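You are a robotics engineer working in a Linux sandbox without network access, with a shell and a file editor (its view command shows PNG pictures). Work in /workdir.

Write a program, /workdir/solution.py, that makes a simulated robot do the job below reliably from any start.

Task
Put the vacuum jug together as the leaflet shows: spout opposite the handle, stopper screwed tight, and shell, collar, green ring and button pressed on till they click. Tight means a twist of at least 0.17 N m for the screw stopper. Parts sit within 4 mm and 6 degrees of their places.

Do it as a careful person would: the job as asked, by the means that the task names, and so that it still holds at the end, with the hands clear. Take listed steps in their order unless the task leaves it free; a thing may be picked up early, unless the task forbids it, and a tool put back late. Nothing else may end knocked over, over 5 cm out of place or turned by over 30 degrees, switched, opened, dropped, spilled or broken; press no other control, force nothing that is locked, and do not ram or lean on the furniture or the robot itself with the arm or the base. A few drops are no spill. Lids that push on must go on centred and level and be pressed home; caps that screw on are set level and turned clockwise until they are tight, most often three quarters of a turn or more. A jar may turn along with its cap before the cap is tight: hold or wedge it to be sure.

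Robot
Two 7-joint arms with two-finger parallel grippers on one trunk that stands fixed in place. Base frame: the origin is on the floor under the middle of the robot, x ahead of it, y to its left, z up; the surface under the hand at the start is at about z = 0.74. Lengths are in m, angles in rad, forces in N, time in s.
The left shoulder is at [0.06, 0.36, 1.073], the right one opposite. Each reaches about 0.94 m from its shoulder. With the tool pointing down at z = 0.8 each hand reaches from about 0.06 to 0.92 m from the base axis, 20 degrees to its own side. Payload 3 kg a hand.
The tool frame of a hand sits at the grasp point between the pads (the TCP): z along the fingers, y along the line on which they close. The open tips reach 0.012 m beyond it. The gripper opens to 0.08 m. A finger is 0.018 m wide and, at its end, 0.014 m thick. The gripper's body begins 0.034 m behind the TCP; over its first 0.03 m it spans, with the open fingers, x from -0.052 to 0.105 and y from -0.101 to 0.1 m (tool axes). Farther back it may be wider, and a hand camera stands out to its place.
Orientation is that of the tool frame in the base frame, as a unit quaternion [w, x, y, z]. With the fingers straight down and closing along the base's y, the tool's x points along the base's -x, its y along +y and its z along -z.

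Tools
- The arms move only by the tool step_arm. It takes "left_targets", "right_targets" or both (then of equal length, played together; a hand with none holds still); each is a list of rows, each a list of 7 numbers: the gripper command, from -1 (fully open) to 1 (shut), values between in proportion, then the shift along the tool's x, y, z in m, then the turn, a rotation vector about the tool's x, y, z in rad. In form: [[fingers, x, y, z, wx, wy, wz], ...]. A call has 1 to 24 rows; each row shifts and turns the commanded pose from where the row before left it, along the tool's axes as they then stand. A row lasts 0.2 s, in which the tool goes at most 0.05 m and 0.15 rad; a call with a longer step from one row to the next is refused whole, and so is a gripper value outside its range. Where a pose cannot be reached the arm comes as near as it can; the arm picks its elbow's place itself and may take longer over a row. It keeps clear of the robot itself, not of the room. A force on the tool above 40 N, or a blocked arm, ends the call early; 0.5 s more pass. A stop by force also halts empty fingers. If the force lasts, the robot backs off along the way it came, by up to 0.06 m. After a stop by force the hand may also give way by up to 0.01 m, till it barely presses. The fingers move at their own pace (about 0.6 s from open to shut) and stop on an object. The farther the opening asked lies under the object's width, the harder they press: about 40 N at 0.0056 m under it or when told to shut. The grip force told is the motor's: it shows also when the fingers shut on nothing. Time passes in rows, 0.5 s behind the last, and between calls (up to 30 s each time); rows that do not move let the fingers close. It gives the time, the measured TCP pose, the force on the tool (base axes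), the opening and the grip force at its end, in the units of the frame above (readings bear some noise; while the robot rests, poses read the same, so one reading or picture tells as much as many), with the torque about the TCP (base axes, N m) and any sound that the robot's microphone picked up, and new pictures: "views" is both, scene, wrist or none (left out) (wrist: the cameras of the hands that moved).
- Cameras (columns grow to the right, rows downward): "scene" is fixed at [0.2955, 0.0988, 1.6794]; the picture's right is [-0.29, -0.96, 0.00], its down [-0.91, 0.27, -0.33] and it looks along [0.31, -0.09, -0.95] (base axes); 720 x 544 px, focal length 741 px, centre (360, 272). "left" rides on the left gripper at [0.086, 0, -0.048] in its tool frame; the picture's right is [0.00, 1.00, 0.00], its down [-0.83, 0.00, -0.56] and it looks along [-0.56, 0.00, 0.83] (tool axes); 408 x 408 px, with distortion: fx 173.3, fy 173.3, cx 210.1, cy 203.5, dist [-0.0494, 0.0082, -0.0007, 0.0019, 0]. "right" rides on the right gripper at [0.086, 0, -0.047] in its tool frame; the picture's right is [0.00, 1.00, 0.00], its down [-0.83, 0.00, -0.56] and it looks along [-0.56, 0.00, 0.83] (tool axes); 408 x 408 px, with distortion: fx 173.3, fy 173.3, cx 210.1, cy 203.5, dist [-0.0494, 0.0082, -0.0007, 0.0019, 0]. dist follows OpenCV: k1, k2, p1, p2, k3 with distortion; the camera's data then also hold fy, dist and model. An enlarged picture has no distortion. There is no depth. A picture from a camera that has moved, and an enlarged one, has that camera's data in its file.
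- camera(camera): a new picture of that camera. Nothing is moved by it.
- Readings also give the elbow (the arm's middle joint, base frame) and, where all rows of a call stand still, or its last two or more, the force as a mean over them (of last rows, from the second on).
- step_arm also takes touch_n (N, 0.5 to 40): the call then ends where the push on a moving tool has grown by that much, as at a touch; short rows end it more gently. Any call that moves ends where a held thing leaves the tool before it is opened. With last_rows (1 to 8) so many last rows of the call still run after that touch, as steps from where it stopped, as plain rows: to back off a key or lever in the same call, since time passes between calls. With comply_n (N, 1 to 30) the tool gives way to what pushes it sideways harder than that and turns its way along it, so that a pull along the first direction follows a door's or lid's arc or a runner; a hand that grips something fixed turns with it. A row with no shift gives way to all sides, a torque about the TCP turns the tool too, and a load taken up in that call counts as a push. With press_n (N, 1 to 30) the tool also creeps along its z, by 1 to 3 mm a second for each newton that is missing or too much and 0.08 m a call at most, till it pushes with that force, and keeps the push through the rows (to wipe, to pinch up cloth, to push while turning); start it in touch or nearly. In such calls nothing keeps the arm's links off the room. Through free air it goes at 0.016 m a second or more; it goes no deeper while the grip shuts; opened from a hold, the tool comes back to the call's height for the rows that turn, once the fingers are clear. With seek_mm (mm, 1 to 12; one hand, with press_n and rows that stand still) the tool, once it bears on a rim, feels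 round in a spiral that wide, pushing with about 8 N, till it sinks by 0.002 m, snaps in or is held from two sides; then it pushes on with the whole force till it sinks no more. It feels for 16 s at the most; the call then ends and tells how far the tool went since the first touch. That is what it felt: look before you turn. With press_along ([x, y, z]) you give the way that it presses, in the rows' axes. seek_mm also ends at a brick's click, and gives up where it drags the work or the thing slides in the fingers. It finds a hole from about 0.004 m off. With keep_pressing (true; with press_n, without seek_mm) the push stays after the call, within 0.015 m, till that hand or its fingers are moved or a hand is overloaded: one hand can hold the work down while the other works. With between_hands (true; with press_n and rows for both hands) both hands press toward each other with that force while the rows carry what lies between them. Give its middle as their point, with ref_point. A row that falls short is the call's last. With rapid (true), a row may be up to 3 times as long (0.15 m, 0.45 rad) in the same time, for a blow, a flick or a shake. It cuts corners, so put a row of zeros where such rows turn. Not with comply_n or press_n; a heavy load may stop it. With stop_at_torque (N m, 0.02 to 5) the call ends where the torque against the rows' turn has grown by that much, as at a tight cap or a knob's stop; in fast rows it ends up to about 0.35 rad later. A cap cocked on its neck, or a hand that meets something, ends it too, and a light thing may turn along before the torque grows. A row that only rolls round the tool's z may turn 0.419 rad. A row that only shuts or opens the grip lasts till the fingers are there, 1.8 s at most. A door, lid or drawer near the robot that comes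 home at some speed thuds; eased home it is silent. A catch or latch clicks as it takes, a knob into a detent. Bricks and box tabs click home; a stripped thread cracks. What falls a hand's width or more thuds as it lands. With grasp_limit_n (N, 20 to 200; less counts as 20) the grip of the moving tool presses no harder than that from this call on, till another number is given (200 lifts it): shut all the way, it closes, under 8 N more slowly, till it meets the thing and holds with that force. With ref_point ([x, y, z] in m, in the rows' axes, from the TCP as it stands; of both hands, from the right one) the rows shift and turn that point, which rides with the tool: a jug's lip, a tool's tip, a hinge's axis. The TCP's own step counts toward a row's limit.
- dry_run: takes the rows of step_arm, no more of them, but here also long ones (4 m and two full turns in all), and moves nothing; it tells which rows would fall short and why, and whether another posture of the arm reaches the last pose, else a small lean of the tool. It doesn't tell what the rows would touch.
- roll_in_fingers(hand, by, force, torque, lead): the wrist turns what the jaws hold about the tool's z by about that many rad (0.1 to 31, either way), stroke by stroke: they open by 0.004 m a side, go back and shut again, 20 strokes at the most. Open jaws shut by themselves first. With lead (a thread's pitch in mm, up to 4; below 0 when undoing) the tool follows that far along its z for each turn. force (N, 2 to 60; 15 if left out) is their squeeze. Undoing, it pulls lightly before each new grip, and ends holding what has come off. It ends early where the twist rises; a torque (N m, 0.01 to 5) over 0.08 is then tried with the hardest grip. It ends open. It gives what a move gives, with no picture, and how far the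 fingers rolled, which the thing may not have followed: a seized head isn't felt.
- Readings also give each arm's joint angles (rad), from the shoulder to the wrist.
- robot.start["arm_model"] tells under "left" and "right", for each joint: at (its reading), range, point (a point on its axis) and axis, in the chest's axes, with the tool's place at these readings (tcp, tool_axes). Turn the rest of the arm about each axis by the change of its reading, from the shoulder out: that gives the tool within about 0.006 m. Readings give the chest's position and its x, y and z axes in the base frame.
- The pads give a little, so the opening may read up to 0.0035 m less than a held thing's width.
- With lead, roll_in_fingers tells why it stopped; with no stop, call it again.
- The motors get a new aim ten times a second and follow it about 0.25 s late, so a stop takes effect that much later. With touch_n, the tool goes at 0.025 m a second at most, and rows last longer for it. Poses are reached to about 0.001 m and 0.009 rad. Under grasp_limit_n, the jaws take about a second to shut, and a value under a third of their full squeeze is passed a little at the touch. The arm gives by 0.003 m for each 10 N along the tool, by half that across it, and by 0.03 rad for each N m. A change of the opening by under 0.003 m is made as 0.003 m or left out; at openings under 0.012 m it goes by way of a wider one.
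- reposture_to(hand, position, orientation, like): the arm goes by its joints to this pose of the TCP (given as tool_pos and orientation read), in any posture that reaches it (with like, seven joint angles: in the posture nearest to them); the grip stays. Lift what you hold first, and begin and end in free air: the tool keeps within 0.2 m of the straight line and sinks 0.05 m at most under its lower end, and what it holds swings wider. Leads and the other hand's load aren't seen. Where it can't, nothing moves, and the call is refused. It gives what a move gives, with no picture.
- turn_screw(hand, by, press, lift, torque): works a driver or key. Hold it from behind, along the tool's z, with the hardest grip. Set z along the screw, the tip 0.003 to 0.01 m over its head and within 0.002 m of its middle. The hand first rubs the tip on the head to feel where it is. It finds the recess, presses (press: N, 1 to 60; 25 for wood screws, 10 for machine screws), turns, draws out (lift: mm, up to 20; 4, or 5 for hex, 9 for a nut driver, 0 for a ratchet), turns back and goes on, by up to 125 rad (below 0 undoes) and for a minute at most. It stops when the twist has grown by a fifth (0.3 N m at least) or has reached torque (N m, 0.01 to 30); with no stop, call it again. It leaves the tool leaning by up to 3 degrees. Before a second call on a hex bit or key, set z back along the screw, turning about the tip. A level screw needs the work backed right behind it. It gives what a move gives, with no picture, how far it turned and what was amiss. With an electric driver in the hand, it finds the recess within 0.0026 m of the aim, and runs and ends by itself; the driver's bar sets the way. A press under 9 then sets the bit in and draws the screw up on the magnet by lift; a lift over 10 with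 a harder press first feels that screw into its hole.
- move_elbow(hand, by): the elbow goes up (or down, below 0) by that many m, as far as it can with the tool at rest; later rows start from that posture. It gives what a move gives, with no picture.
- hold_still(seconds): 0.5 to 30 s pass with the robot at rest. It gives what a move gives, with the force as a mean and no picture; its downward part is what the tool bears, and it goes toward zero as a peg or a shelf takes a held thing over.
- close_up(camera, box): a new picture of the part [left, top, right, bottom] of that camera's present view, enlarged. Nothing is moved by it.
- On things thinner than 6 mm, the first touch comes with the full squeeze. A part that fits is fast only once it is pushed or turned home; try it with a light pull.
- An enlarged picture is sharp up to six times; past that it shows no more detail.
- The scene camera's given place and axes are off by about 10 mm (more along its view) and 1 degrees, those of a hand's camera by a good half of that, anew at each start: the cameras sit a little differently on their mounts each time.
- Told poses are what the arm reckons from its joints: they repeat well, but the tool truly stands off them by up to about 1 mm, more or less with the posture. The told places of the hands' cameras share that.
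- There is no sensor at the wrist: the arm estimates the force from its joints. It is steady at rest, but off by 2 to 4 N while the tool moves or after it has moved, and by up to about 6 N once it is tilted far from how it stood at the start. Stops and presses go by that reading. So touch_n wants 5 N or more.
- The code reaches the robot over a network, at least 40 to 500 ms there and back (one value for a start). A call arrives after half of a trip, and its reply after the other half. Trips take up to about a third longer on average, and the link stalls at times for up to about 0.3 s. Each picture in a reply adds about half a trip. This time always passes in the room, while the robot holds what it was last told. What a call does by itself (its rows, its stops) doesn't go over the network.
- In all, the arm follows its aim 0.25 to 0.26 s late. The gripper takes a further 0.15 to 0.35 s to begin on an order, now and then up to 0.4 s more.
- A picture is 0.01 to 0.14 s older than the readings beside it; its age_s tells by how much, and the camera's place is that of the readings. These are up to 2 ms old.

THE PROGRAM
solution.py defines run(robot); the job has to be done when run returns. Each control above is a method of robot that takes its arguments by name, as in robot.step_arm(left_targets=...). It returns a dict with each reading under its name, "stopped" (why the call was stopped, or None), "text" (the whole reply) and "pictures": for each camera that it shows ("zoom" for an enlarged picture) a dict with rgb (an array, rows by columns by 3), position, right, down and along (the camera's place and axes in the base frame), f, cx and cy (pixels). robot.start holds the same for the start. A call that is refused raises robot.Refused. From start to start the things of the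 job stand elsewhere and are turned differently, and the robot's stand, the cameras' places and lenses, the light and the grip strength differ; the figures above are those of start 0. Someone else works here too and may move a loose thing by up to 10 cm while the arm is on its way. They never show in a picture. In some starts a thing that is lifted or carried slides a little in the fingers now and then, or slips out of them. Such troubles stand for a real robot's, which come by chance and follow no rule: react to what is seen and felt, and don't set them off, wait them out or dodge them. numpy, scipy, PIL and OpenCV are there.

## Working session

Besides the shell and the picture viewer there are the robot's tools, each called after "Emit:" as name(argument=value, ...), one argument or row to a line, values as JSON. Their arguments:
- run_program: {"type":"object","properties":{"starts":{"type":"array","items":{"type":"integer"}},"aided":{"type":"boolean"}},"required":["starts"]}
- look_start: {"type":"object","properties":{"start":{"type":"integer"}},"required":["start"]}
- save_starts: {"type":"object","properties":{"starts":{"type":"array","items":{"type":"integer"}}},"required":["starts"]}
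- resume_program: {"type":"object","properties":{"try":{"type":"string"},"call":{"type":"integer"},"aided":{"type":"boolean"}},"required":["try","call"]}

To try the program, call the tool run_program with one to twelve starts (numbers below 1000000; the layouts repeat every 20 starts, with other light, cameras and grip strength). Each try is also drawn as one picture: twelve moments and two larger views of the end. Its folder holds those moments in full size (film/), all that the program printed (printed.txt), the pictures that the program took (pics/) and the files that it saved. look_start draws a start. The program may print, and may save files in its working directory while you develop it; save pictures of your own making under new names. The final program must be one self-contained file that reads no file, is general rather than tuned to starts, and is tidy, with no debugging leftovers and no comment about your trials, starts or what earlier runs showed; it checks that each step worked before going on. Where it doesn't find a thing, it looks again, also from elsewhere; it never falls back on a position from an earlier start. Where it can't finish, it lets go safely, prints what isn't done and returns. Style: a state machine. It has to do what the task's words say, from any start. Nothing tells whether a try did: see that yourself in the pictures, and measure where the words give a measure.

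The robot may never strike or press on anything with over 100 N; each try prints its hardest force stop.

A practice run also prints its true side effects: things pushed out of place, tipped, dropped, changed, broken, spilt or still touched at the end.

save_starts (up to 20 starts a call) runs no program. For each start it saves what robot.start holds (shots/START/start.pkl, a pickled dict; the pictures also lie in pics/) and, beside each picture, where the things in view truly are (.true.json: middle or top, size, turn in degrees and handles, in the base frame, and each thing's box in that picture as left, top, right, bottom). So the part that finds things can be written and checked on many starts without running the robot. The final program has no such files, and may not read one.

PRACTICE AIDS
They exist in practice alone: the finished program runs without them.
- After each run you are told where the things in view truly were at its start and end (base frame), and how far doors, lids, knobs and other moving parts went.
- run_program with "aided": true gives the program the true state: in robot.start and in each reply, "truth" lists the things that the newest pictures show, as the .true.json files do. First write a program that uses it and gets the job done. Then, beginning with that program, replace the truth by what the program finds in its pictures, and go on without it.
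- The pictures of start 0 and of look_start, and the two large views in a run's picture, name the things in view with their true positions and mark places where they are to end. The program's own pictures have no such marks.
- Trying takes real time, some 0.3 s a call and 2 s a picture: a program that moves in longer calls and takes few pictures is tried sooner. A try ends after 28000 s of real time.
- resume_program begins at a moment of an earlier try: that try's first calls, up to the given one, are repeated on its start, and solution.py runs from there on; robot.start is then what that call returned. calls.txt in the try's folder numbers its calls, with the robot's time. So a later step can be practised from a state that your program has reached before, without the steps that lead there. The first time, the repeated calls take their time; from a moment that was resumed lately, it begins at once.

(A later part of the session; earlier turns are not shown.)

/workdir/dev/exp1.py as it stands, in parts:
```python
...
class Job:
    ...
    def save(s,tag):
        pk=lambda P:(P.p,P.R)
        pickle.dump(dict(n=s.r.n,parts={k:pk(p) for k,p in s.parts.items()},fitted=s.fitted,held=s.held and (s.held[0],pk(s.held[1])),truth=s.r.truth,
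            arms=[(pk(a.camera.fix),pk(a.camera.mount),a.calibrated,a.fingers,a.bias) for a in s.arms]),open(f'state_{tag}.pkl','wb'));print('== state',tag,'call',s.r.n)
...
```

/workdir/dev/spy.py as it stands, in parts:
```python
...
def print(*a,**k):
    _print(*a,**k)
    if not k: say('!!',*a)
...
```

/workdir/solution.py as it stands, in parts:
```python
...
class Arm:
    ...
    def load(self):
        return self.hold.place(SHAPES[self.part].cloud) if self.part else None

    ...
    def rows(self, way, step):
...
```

Emit:
run_program(
  starts=[428,429,430,431,432,433],
)

```text
start 428: the program ran to its end; ended at 1208 s after 767 calls; force stops 0; side effects: none; picture: runs/106_start428/film.png
truly, at the start (base frame, m): jug foot middle [0.579, 0.049, 0.757], turned 173.0 degrees; liner cushion middle [0.498, -0.193, 0.748], turned 66.0 degrees; mirrored flask liner middle [0.654, 0.285, 0.822], turned 95.0 degrees; neck seal middle [0.531, -0.068, 0.747], turned 39.0 degrees; tea leaf basket middle [0.376, -0.241, 0.781], turned -76.0 degrees; steel jug shell middle [0.387, 0.301, 0.781], turned -81.0 degrees; spout collar middle [0.395, -0.062, 0.763], turned -29.0 degrees; screw stopper middle [0.569, 0.183, 0.762], turned -82.0 degrees; marker ring middle [0.649, -0.131, 0.745], turned -4.0 degrees; pouring button middle [0.309, -0.067, 0.751], turned 24.0 degrees; oval serving board middle [0.618, -0.46, 0.832], turned -90.0 degrees; oval serving board middle [0.676, -0.46, 0.832], turned -90.0 degrees; oval serving board middle [0.734, -0.46, 0.832], turned -90.0 degrees; board holder middle [0.704, -0.46, 0.777], turned -90.0 degrees; jug leaflet middle [0.842, -0.066, 0.873], turned -85.0 degrees; oval serving board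 middle [0.792, -0.46, 0.832], turned -90.0 degrees
truly, at the end (base frame, m): jug foot middle [0.579, 0.049, 0.757], turned 111.0 degrees; steel jug shell middle [0.571, 0.073, 0.84], turned -73.0 degrees; spout collar middle [0.582, 0.04, 0.934], turned -72.0 degrees; screw stopper middle [0.579, 0.049, 0.96], turned -124.0 degrees; marker ring middle [0.579, 0.049, 0.98], turned 16.0 degrees; pouring button middle [0.579, 0.049, 0.984], turned -91.0 degrees; oval serving board middle [0.618, -0.46, 0.832], turned -90.0 degrees
pick: the cushion has left the fingers
pick: the shell has left the fingers
pick: the fingers have missed the button
aim: the button has left the fingers
pick: the button has left the fingers
The jug is put together.

start 429: the program ran to its end; ended at 695 s after 488 calls; force stops 0; side effects: none; picture: runs/106_start429/film.png
truly, at the start (base frame, m): jug foot middle [0.518, 0.146, 0.757], turned -81.0 degrees; liner cushion middle [0.669, -0.085, 0.748], turned -76.0 degrees; mirrored flask liner middle [0.649, 0.263, 0.822], turned -174.0 degrees; neck seal middle [0.455, -0.115, 0.747], turned 0.0 degrees; tea leaf basket middle [0.564, 0.042, 0.781], turned 38.0 degrees; steel jug shell middle [0.5, 0.321, 0.781], turned 175.0 degrees; spout collar middle [0.474, -0.232, 0.763], turned 158.0 degrees; screw stopper middle [0.492, 0.016, 0.762], turned -95.0 degrees; marker ring middle [0.401, 0.104, 0.745], turned -117.0 degrees; pouring button middle [0.381, -0.1, 0.751], turned 138.0 degrees; oval serving board middle [0.668, -0.41, 0.832], turned -90.0 degrees; oval serving board middle [0.726, -0.41, 0.832], turned -90.0 degrees; oval serving board middle [0.784, -0.41, 0.832], turned -90.0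 degrees; board holder middle [0.754, -0.41, 0.777], turned -90.0 degrees
truly, at the end (base frame, m): jug foot middle [0.52, 0.145, 0.757], turned -102.0 degrees; liner cushion middle [0.521, 0.145, 0.753], turned -57.0 degrees; mirrored flask liner middle [0.521, 0.145, 0.843], turned 145.0 degrees; neck seal middle [0.52, 0.145, 0.926], turned 97.0 degrees; tea leaf basket middle [0.521, 0.145, 0.924], turned -23.0 degrees; steel jug shell middle [0.532, 0.166, 0.84], turned -120.0 degrees; spout collar middle [0.515, 0.137, 0.934], turned -120.0 degrees; screw stopper middle [0.52, 0.145, 0.96], turned -116.0 degrees; marker ring middle [0.52, 0.145, 0.98], turned -177.0 degrees; pouring button middle [0.52, 0.145, 0.984], turned 138.0 degrees
The jug is put together.

start 430: the program ran to its end; ended at 1258 s after 763 calls; force stops 0; side effects: none; picture: runs/106_start430/film.png
truly, at the start (base frame, m): jug foot middle [0.549, -0.088, 0.757], turned -81.0 degrees; liner cushion middle [0.391, -0.013, 0.748], turned -112.0 degrees; mirrored flask liner middle [0.564, 0.14, 0.822], turned 92.0 degrees; neck seal middle [0.338, -0.243, 0.747], turned -18.0 degrees; tea leaf basket middle [0.481, 0.029, 0.781], turned 68.0 degrees; steel jug shell middle [0.391, 0.151, 0.781], turned 76.0 degrees; spout collar middle [0.347, -0.1, 0.763], turned -174.0 degrees; screw stopper middle [0.428, -0.239, 0.762], turned -164.0 degrees; marker ring middle [0.664, 0.007, 0.745], turned 0.0 degrees; pouring button middle [0.608, -0.254, 0.751], turned 162.0 degrees; jug leaflet middle [0.869, -0.024, 0.873], turned -76.0 degrees; oval serving board middle [0.618, -0.56, 0.832], turned -90.0 degrees; oval serving board middle [0.676,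 -0.56, 0.832], turned -90.0 degrees
truly, at the end (base frame, m): jug foot middle [0.55, -0.088, 0.757], turned -103.0 degrees; neck seal middle [0.55, -0.089, 0.926], turned -81.0 degrees; tea leaf basket middle [0.551, -0.088, 0.924], turned 48.0 degrees; steel jug shell middle [0.574, -0.082, 0.84], turned -166.0 degrees; spout collar middle [0.541, -0.091, 0.934], turned -165.0 degrees; screw stopper middle [0.55, -0.088, 0.96], turned 174.0 degrees; marker ring middle [0.55, -0.088, 0.98], turned 40.0 degrees; pouring button middle [0.55, -0.088, 0.984], turned -178.0 degrees; oval serving board middle [0.618, -0.56, 0.832], turned -90.0 degrees; oval serving board middle [0.676, -0.56, 0.832], turned -90.0 degrees
aim: the collar has left the fingers
examine: the collar is not where it was thought to be
examine: the collar is not where it was thought to be
examine: the collar is not where it was thought to be
set_aside: the collar has left the fingers
The jug is put together.

start 431: the program ran to its end; ended at 781 s after 509 calls; force stops 0; side effects: none; picture: runs/106_start431/film.png
truly, at the start (base frame, m): jug foot middle [0.463, 0.011, 0.757], turned -95.0 degrees; liner cushion middle [0.589, 0.024, 0.748], turned 91.0 degrees; mirrored flask liner middle [0.556, 0.177, 0.822], turned 175.0 degrees; neck seal middle [0.369, -0.269, 0.747], turned 87.0 degrees; tea leaf basket middle [0.595, -0.055, 0.781], turned 104.0 degrees; steel jug shell middle [0.315, 0.127, 0.781], turned 154.0 degrees; spout collar middle [0.463, -0.152, 0.763], turned 28.0 degrees; screw stopper middle [0.317, -0.108, 0.762], turned 38.0 degrees; marker ring middle [0.589, -0.184, 0.745], turned -172.0 degrees; pouring button middle [0.54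, -0.27, 0.751], turned -70.0 degrees; oval serving board middle [0.568, -0.51, 0.832], turned -90.0 degrees; oval serving board middle [0.626, -0.51, 0.832], turned -90.0 degrees; oval serving board middle [0.684, -0.51, 0.832], turned -90.0 degrees; board holder middle [0.654, -0.51, 0.777], turned -90.0 degrees; oval serving board middle [0.742, -0.51, 0.832], turned -90.0 degrees; jug leaflet middle [0.778, -0.112, 0.873], turned -94.0 degrees
truly, at the end (base frame, m): jug foot middle [0.463, 0.012, 0.757], turned 100.0 degrees; liner cushion middle [0.462, 0.012, 0.753], turned -95.0 degrees; mirrored flask liner middle [0.463, 0.011, 0.843], turned -11.0 degrees; neck seal middle [0.463, 0.01, 0.926], turned -59.0 degrees; tea leaf basket middle [0.463, 0.011, 0.924], turned -43.0 degrees; steel jug shell middle [0.471, -0.012, 0.84], turned 109.0 degrees; spout collar middle [0.459, 0.021, 0.934], turned 109.0 degrees; screw stopper middle [0.463, 0.012, 0.96], turned -127.0 degrees; marker ring middle [0.463, 0.012, 0.98], turned -131.0 degrees; pouring button middle [0.463, 0.012, 0.984], turned 49.0 degrees; oval serving board middle [0.568, -0.51, 0.832], turned -90.0 degrees; oval serving board middle [0.626, -0.51, 0.832], turned -90.0 degrees; oval serving board middle [0.684, -0.51, 0.832], turned -90.0 degrees
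The jug is put together.

start 432: the program ran to its end; ended at 925 s after 576 calls; force stops 0; side effects: none; picture: runs/106_start432/film.png
truly, at the start (base frame, m): jug foot middle [0.445, 0.048, 0.757], turned -91.0 degrees; liner cushion middle [0.545, -0.303, 0.748], turned 147.0 degrees; mirrored flask liner middle [0.611, 0.184, 0.822], turned 29.0 degrees; neck seal middle [0.604, 0.047, 0.747], turned -108.0 degrees; tea leaf basket middle [0.456, -0.181, 0.781], turned 12.0 degrees; steel jug shell middle [0.433, 0.2, 0.824], turned -31.0 degrees; spout collar middle [0.442, -0.101, 0.763], turned -171.0 degrees; screw stopper middle [0.269, 0.04, 0.762], turned 6.0 degrees; marker ring middle [0.27, -0.077, 0.745], turned -14.0 degrees; pouring button middle [0.325, -0.222, 0.751], turned 64.0 degrees; oval serving board middle [0.626, -0.51, 0.832], turned -90.0 degrees; oval serving board middle [0.568, -0.51, 0.832], turned -90.0 degrees; oval serving board middle [0.684, -0.51, 0.832], turned -90.0 degrees; oval serving board middle [0.742, -0.51, 0.832], turned -90.0 degrees; board holder middle [0.654, -0.51, 0.777], turned -90.0 degrees; jug leaflet middle [0.794, 0.037, 0.873], turned -91.0 degrees
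truly, at the end (base frame, m): jug foot middle [0.446, 0.048, 0.757], turned -113.0 degrees; liner cushion middle [0.446, 0.048, 0.753], turned 84.0 degrees; mirrored flask liner middle [0.446, 0.049, 0.843], turned -13.0 degrees; neck seal middle [0.446, 0.049, 0.926], turned 90.0 degrees; tea leaf basket middle [0.446, 0.049, 0.924], turned 10.0 degrees; steel jug shell middle [0.461, 0.068, 0.84], turned -128.0 degrees; spout collar middle [0.439, 0.041, 0.934], turned -128.0 degrees; screw stopper middle [0.446, 0.048, 0.96], turned 4.0 degrees; marker ring middle [0.446, 0.048, 0.98], turned -14.0 degrees; pouring button middle [0.445, 0.049, 0.985], turned 84.0 degrees; oval serving board middle [0.568, -0.51, 0.832], turned -90.0 degrees; oval serving board middle [0.626, -0.51, 0.832], turned -90.0 degrees; oval serving board middle [0.684, -0.51, 0.832], turned -90.0 degrees
The jug is put together.

start 433: the program ran to its end; ended at 1136 s after 649 calls; force stops 0; side effects: none; picture: runs/106_start433/film.png
truly, at the start (base frame, m): jug foot middle [0.541, -0.097, 0.757], turned -11.0 degrees; liner cushion middle [0.589, -0.223, 0.748], turned -177.0 degrees; mirrored flask liner middle [0.664, 0.144, 0.822], turned -57.0 degrees; neck seal middle [0.537, 0.08, 0.747], turned -172.0 degrees; tea leaf basket middle [0.456, -0.281, 0.781], turned 107.0 degrees; steel jug shell middle [0.437, 0.277, 0.781], turned 26.0 degrees; spout collar middle [0.386, 0.023, 0.763], turned 177.0 degrees; screw stopper middle [0.426, -0.127, 0.762], turned 59.0 degrees; marker ring middle [0.653, -0.123, 0.745], turned -76.0 degrees; pouring button middle [0.732, -0.02, 0.751], turned -122.0 degrees; oval serving board middle [0.668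, -0.46, 0.832], turned -90.0 degrees; jug leaflet middle [0.919, 0.016, 0.873], turned -78.0 degrees; oval serving board middle [0.726, -0.46, 0.832], turned -90.0 degrees; oval serving board middle [0.784, -0.46, 0.832], turned -90.0 degrees
truly, at the end (base frame, m): jug foot middle [0.541, -0.099, 0.757], turned -33.0 degrees; mirrored flask liner middle [0.54, -0.1, 0.843], turned -98.0 degrees; neck seal middle [0.54, -0.1, 0.926], turned 169.0 degrees; tea leaf basket middle [0.54, -0.1, 0.924], turned 104.0 degrees; steel jug shell middle [0.561, -0.114, 0.84], turned 143.0 degrees; spout collar middle [0.533, -0.093, 0.934], turned 144.0 degrees; screw stopper middle [0.541, -0.099, 0.96], turned 74.0 degrees; marker ring middle [0.541, -0.099, 0.98], turned -95.0 degrees; pouring button middle [0.541, -0.099, 0.984], turned -122.0 degrees; oval serving board middle [0.668, -0.46, 0.832], turned -90.0 degrees
set_aside: the ring has left the fingers
set_aside: the ring has left the fingers
approach: the shell is no longer where it was
The jug is put together.
```

Emit:
run_program(
  starts=[434,435,436,437,438,439],
)

```text
start 434: the program ran to its end; ended at 738 s after 517 calls; force stops 0; side effects: none; picture: runs/107_start434/film.png
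truly, at the start (base frame, m): jug foot middle [0.47, 0.01, 0.757], turned -41.0 degrees; liner cushion middle [0.485, -0.132, 0.748], turned -24.0 degrees; mirrored flask liner middle [0.558, 0.188, 0.822], turned -103.0 degrees; neck seal middle [0.416, -0.212, 0.747], turned -163.0 degrees; tea leaf basket middle [0.356, -0.126, 0.781], turned -96.0 degrees; steel jug shell middle [0.312, 0.2, 0.781], turned 13.0 degrees; spout collar middle [0.323, 0.004, 0.763], turned -46.0 degrees; screw stopper middle [0.399, -0.31, 0.762], turned 11.0 degrees; marker ring middle [0.284, -0.109, 0.745], turned 153.0 degrees; pouring button middle [0.617, 0.006, 0.751], turned 52.0 degrees; jug leaflet middle [0.821, -0.062, 0.873], turned -89.0 degrees; oval serving board middle [0.568, -0.56, 0.832], turned -90.0 degrees; oval serving board middle [0.626, -0.56, 0.832], turned -90.0 degrees
truly, at the end (base frame, m): jug foot middle [0.469, 0.011, 0.757], turned -106.0 degrees; liner cushion middle [0.47, 0.012, 0.753], turned -88.0 degrees; mirrored flask liner middle [0.47, 0.012, 0.843], turned 173.0 degrees; neck seal middle [0.471, 0.012, 0.926], turned 70.0 degrees; tea leaf basket middle [0.47, 0.012, 0.924], turned -161.0 degrees; steel jug shell middle [0.494, 0.012, 0.84], turned -179.0 degrees; spout collar middle [0.459, 0.011, 0.934], turned -180.0 degrees; screw stopper middle [0.469, 0.011, 0.96], turned -33.0 degrees; marker ring middle [0.469, 0.011, 0.98], turned 133.0 degrees; pouring button middle [0.469, 0.011, 0.985], turned -29.0 degrees; oval serving board middle [0.568, -0.56, 0.832], turned -90.0 degrees; oval serving board middle [0.626, -0.56, 0.832], turned -90.0 degrees; oval serving board middle [0.684, -0.56, 0.832], turned -90.0 degrees
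The jug is put together.

start 435: the program ran to its end; ended at 965 s after 524 calls; force stops 0; side effects: none; picture: runs/107_start435/film.png
truly, at the start (base frame, m): jug foot middle [0.609, 0.134, 0.757], turned -19.0 degrees; liner cushion middle [0.675, -0.083, 0.748], turned -129.0 degrees; mirrored flask liner middle [0.624, 0.283, 0.822], turned -55.0 degrees; neck seal middle [0.58, -0.148, 0.747], turned -144.0 degrees; tea leaf basket middle [0.642, 0.02, 0.781], turned -142.0 degrees; steel jug shell middle [0.387, 0.25, 0.781], turned 32.0 degrees; spout collar middle [0.465, 0.015, 0.763], turned 36.0 degrees; screw stopper middle [0.438, 0.117, 0.762], turned -125.0 degrees; marker ring middle [0.473, -0.144, 0.745], turned -107.0 degrees; pouring button middle [0.373, 0.037, 0.751], turned -142.0 degrees; oval serving board middle [0.618, -0.46, 0.832], turned -90.0 degrees; oval serving board middle [0.676, -0.46, 0.832], turned -90.0 degrees; oval serving board middle [0.734, -0.46, 0.832], turned -90.0 degrees; oval serving board middle [0.792, -0.46, 0.832], turned -90.0 degrees; board holder middle [0.704, -0.46, 0.777], turned -90.0 degrees; jug leaflet middle [0.841, 0.05, 0.873], turned -85.0 degrees
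truly, at the end (base frame, m): jug foot middle [0.61, 0.135, 0.757], turned -81.0 degrees; neck seal middle [0.611, 0.135, 0.926], turned -146.0 degrees; tea leaf basket middle [0.611, 0.134, 0.924], turned 155.0 degrees; steel jug shell middle [0.625, 0.155, 0.84], turned -127.0 degrees; spout collar middle [0.604, 0.127, 0.934], turned -127.0 degrees; screw stopper middle [0.61, 0.135, 0.96], turned 174.0 degrees; marker ring middle [0.61, 0.135, 0.98], turned -27.0 degrees; pouring button middle [0.61, 0.135, 0.984], turned -122.0 degrees; oval serving board middle [0.618, -0.46, 0.832], turned -90.0 degrees
approach: the collar is no longer where it was
The jug is put together.

start 436: the program ran to its end; ended at 1100 s after 637 calls; force stops 0; side effects: none; picture: runs/107_start436/film.png
truly, at the start (base frame, m): jug foot middle [0.557, 0.07, 0.757], turned -167.0 degrees; liner cushion middle [0.33, 0.073, 0.748], turned -135.0 degrees; mirrored flask liner middle [0.607, 0.232, 0.822], turned 16.0 degrees; neck seal middle [0.434, 0.086, 0.747], turned 150.0 degrees; tea leaf basket middle [0.395, -0.234, 0.781], turned 26.0 degrees; steel jug shell middle [0.44, 0.312, 0.781], turned -83.0 degrees; spout collar middle [0.617, -0.23, 0.763], turned -152.0 degrees; screw stopper middle [0.596, -0.076, 0.762], turned 88.0 degrees; marker ring middle [0.484, -0.053, 0.745], turned 30.0 degrees; pouring button middle [0.469, -0.129, 0.751], turned 23.0 degrees; oval serving board middle [0.618, -0.46, 0.832], turned -90.0 degrees; oval serving board middle [0.676, -0.46, 0.832], turned -90.0 degrees; oval serving board middle [0.734, -0.46, 0.832], turned -90.0 degrees; board holder middle [0.704, -0.46, 0.777], turned -90.0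 degrees; jug leaflet middle [0.836, -0.021, 0.873], turned -102.0 degrees; oval serving board middle [0.792, -0.46, 0.832], turned -90.0 degrees
truly, at the end (base frame, m): jug foot middle [0.56, 0.071, 0.757], turned 130.0 degrees; steel jug shell middle [0.584, 0.073, 0.84], turned -174.0 degrees; spout collar middle [0.55, 0.07, 0.934], turned -173.0 degrees; screw stopper middle [0.56, 0.071, 0.96], turned 1.0 degrees; marker ring middle [0.56, 0.071, 0.98], turned 31.0 degrees; pouring button middle [0.56, 0.071, 0.984], turned -174.0 degrees; oval serving board middle [0.618, -0.46, 0.832], turned -90.0 degrees
aim: the button has left the fingers
The jug is put together.

start 437: the program ran to its end; ended at 791 s after 484 calls; force stops 0; side effects: none; picture: runs/107_start437/film.png
truly, at the start (base frame, m): jug foot middle [0.667, 0.153, 0.757], turned -67.0 degrees; liner cushion middle [0.552, 0.068, 0.748], turned -24.0 degrees; mirrored flask liner middle [0.673, 0.306, 0.822], turned -51.0 degrees; neck seal middle [0.657, -0.129, 0.747], turned -110.0 degrees; tea leaf basket middle [0.45, -0.174, 0.781], turned -83.0 degrees; steel jug shell middle [0.495, 0.261, 0.781], turned 170.0 degrees; spout collar middle [0.558, -0.064, 0.763], turned 61.0 degrees; screw stopper middle [0.409, 0.003, 0.762], turned 4.0 degrees; marker ring middle [0.558, -0.242, 0.745], turned 44.0 degrees; pouring button middle [0.378, 0.134, 0.751], turned -122.0 degrees; oval serving board middle [0.668, -0.41, 0.832], turned -90.0 degrees; oval serving board middle [0.726, -0.41, 0.832], turned -90.0 degrees; oval serving board middle [0.784, -0.41, 0.832], turned -90.0 degrees; board holder middle [0.754, -0.41, 0.777], turned -90.0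 degrees; oval serving board middle [0.842, -0.41, 0.832], turned -90.0 degrees; jug leaflet middle [0.888, 0.031, 0.873], turned -100.0 degrees
truly, at the end (base frame, m): jug foot middle [0.666, 0.154, 0.757], turned -89.0 degrees; liner cushion middle [0.667, 0.154, 0.753], turned 118.0 degrees; mirrored flask liner middle [0.667, 0.154, 0.843], turned -94.0 degrees; neck seal middle [0.666, 0.154, 0.926], turned 11.0 degrees; tea leaf basket middle [0.666, 0.155, 0.924], turned -66.0 degrees; steel jug shell middle [0.654, 0.175, 0.84], turned -61.0 degrees; spout collar middle [0.671, 0.145, 0.934], turned -61.0 degrees; screw stopper middle [0.666, 0.154, 0.96], turned 4.0 degrees; marker ring middle [0.666, 0.154, 0.98], turned 44.0 degrees; pouring button middle [0.666, 0.154, 0.984], turned -103.0 degrees
The jug is put together.

start 438: the program ran to its end; ended at 1130 s after 623 calls; force stops 0; side effects: none; picture: runs/107_start438/film.png
truly, at the start (base frame, m): jug foot middle [0.46, -0.024, 0.757], turned 168.0 degrees; liner cushion middle [0.428, -0.173, 0.748], turned 87.0 degrees; mirrored flask liner middle [0.499, 0.178, 0.822], turned -17.0 degrees; neck seal middle [0.555, -0.284, 0.747], turned 174.0 degrees; tea leaf basket middle [0.361, -0.205, 0.781], turned 11.0 degrees; steel jug shell middle [0.355, 0.203, 0.781], turned 174.0 degrees; spout collar middle [0.535, -0.162, 0.763], turned 125.0 degrees; screw stopper middle [0.299, 0.056, 0.762], turned 26.0 degrees; marker ring middle [0.331, -0.285, 0.745], turned -70.0 degrees; pouring button middle [0.252, -0.238, 0.751], turned -41.0 degrees; oval serving board middle [0.568, -0.56, 0.832], turned -90.0 degrees; oval serving board middle [0.626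, -0.56, 0.832], turned -90.0 degrees; oval serving board middle [0.684, -0.56, 0.832], turned -90.0 degrees; board holder middle [0.654, -0.56, 0.777], turned -90.0 degrees; oval serving board middle [0.742, -0.56, 0.832], turned -90.0 degrees; jug leaflet middle [0.821, -0.071, 0.873], turned -82.0 degrees
truly, at the end (base frame, m): jug foot middle [0.46, -0.023, 0.757], turned 126.0 degrees; liner cushion middle [0.46, -0.023, 0.753], turned 85.0 degrees; mirrored flask liner middle [0.46, -0.023, 0.843], turned -79.0 degrees; neck seal middle [0.46, -0.022, 0.926], turned 112.0 degrees; tea leaf basket middle [0.461, -0.023, 0.924], turned -52.0 degrees; steel jug shell middle [0.482, -0.011, 0.84], turned -152.0 degrees; spout collar middle [0.451, -0.028, 0.934], turned -153.0 degrees; screw stopper middle [0.46, -0.023, 0.96], turned -12.0 degrees; marker ring middle [0.46, -0.023, 0.98], turned -50.0 degrees; pouring button middle [0.46, -0.023, 0.984], turned 61.0 degrees; oval serving board middle [0.568, -0.56, 0.832], turned -90.0 degrees; oval serving board middle [0.626, -0.56, 0.832], turned -90.0 degrees; oval serving board middle [0.684, -0.56, 0.832], turned -90.0 degrees
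set_aside: the basket has left the fingers
The jug is put together.

start 439: the program ran to its end; ended at 933 s after 513 calls; force stops 0; side effects: none; picture: runs/107_start439/film.png
truly, at the start (base frame, m): jug foot middle [0.325, 0.012, 0.757], turned 157.0 degrees; liner cushion middle [0.462, -0.075, 0.748], turned -171.0 degrees; mirrored flask liner middle [0.466, 0.038, 0.822], turned 16.0 degrees; neck seal middle [0.595, -0.008, 0.747], turned -109.0 degrees; tea leaf basket middle [0.498, -0.255, 0.781], turned 157.0 degrees; steel jug shell middle [0.39, 0.21, 0.781], turned 171.0 degrees; spout collar middle [0.383, -0.203, 0.763], turned -103.0 degrees; screw stopper middle [0.494, -0.163, 0.762], turned 72.0 degrees; marker ring middle [0.359, -0.11, 0.745], turned 95.0 degrees; pouring button middle [0.416, -0.289, 0.751], turned -30.0 degrees; oval serving board middle [0.568, -0.51, 0.832], turned -90.0 degrees; oval serving board middle [0.626, -0.51, 0.832], turned -90.0 degrees; oval serving board middle [0.684, -0.51, 0.832], turned -90.0 degrees; jug leaflet middle [0.751, -0.017, 0.873], turned -93.0 degrees; oval serving board middle [0.742, -0.51, 0.832], turned -90.0 degrees; board holder middle [0.654, -0.51, 0.777], turned -90.0 degrees
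truly, at the end (base frame, m): jug foot middle [0.325, 0.012, 0.757], turned 115.0 degrees; liner cushion middle [0.326, 0.012, 0.753], turned 50.0 degrees; mirrored flask liner middle [0.325, 0.012, 0.843], turned -47.0 degrees; neck seal middle [0.325, 0.012, 0.926], turned -90.0 degrees; tea leaf basket middle [0.324, 0.013, 0.924], turned -166.0 degrees; steel jug shell middle [0.334, 0.035, 0.84], turned -112.0 degrees; spout collar middle [0.322, 0.003, 0.934], turned -111.0 degrees; screw stopper middle [0.325, 0.012, 0.96], turned 70.0 degrees; marker ring middle [0.325, 0.012, 0.98], turned 76.0 degrees; pouring button middle [0.325, 0.012, 0.984], turned 11.0 degrees; oval serving board middle [0.568, -0.51, 0.832], turned -90.0 degrees; oval serving board middle [0.626, -0.51, 0.832], turned -90.0 degrees; oval serving board middle [0.684, -0.51, 0.832], turned -90.0 degrees
The jug is put together.
```

View /workdir/runs/106_start428/film.png

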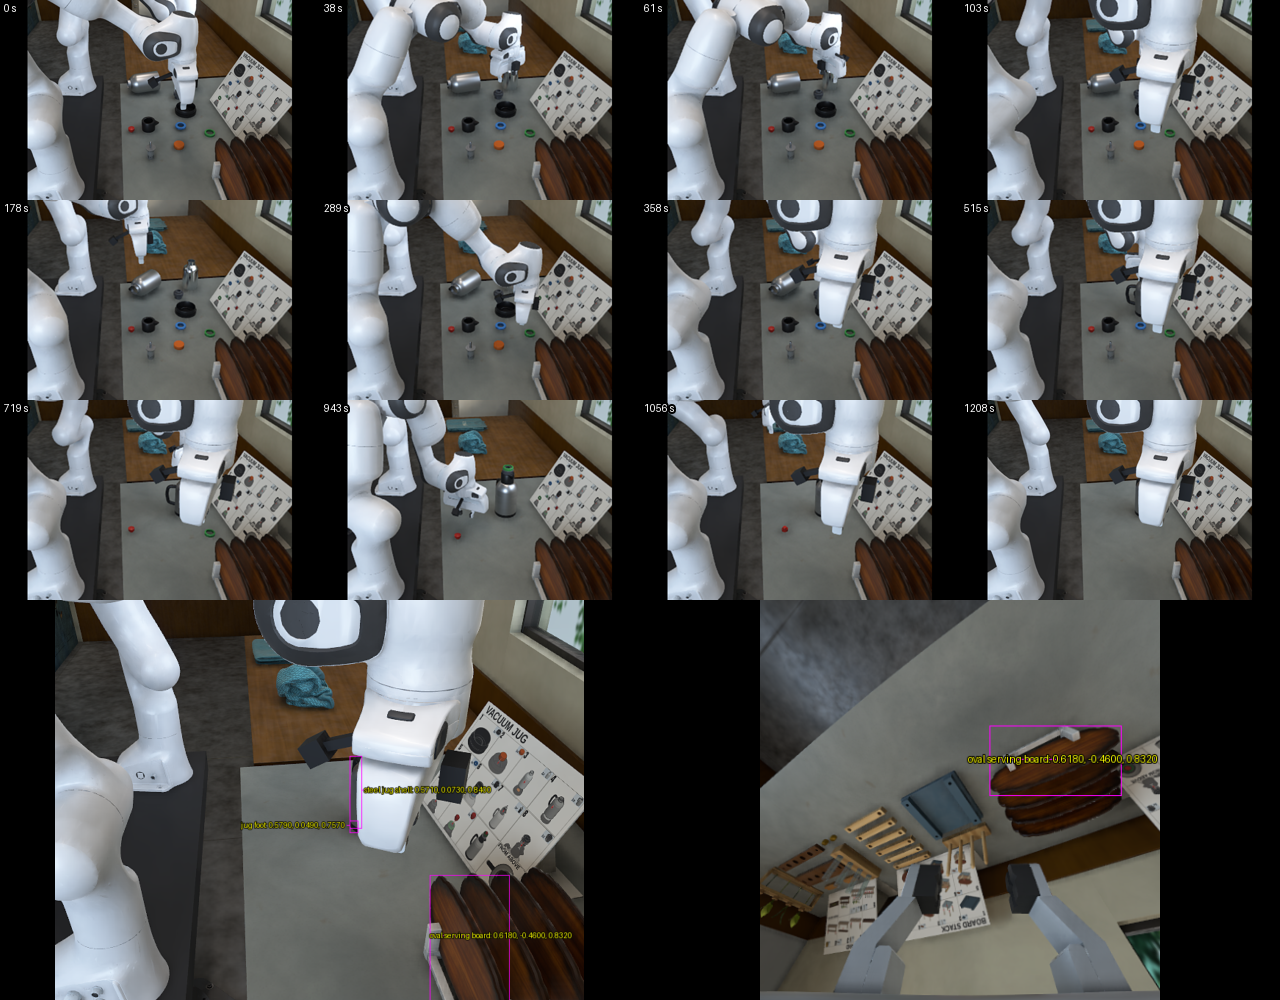

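```bash
cd /workdir && md5sum solution.py /tmp/final_106.py runs/107_start439/solution.py && cat > dev/t54.py <<'E'
import sys,glob,json,os,numpy as np
from PIL import Image,ImageDraw
runs={'106_start428':(.579,.049),'106_start430':(.55,-.088),'106_start433':(.541,-.098),'107_start435':(.61,.135),'107_start436':(.559,.071)}
W=112;N=14;rows=[]
for d,xy in runs.items():
    fs=[];last=None
    for f in sorted(glob.glob(f'runs/{d}/pics/*_zoom.json'),key=lambda f:int(os.path.basename(f).split('_')[0])):
        p=np.array(json.load(open(f))['position'])
        if np.hypot(*(p[:2]-xy))<.016:
            if last is None or np.linalg.norm(p-last)>.003 or int(os.path.basename(f).split('_')[0])-n>3: fs.append(f[:-5]+'.png')
            last=p;n=int(os.path.basename(f).split('_')[0])
    fs=fs[-2*N:];print(d,len(fs))
    row=Image.new('RGB',(W*N,2*W))
    for i,f in enumerate(fs):
        im=Image.open(f).convert('RGB').resize((W,W));im=Image.fromarray((255*(np.array(im)/255)**.7).astype('uint8'))
        ImageDraw.Draw(im).text((2,2),d[-3:]+':'+os.path.basename(f).split('_')[0],fill=(255,255,0));row.paste(im,(i%N*W,i//N*W))
    rows.append(np.array(row))
Image.fromarray(np.vstack(rows)).save('/tmp/inner.png')
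E
python3 dev/t54.py
```

```text
99765bdd40cdf1f85fb6e32a0f527664  solution.py
99765bdd40cdf1f85fb6e32a0f527664  /tmp/final_106.py
99765bdd40cdf1f85fb6e32a0f527664  runs/107_start439/solution.py
106_start428 22
106_start430 23
106_start433 22
107_start435 13
107_start436 22
```

View /tmp/inner.png

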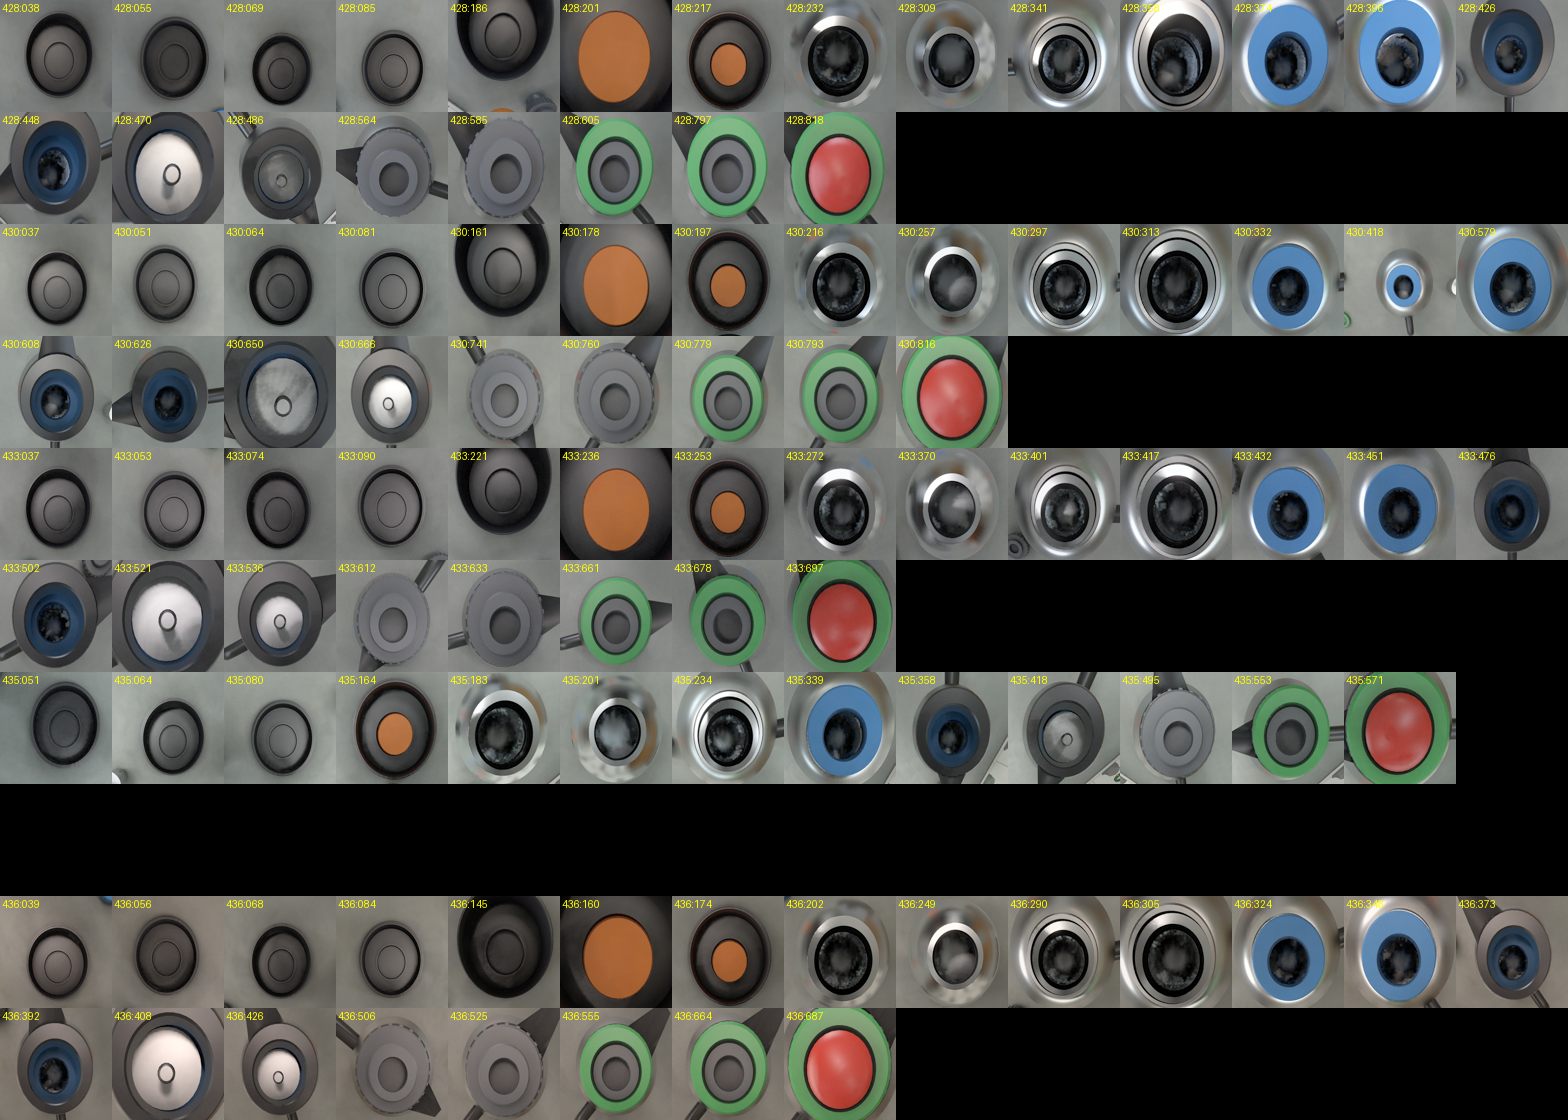

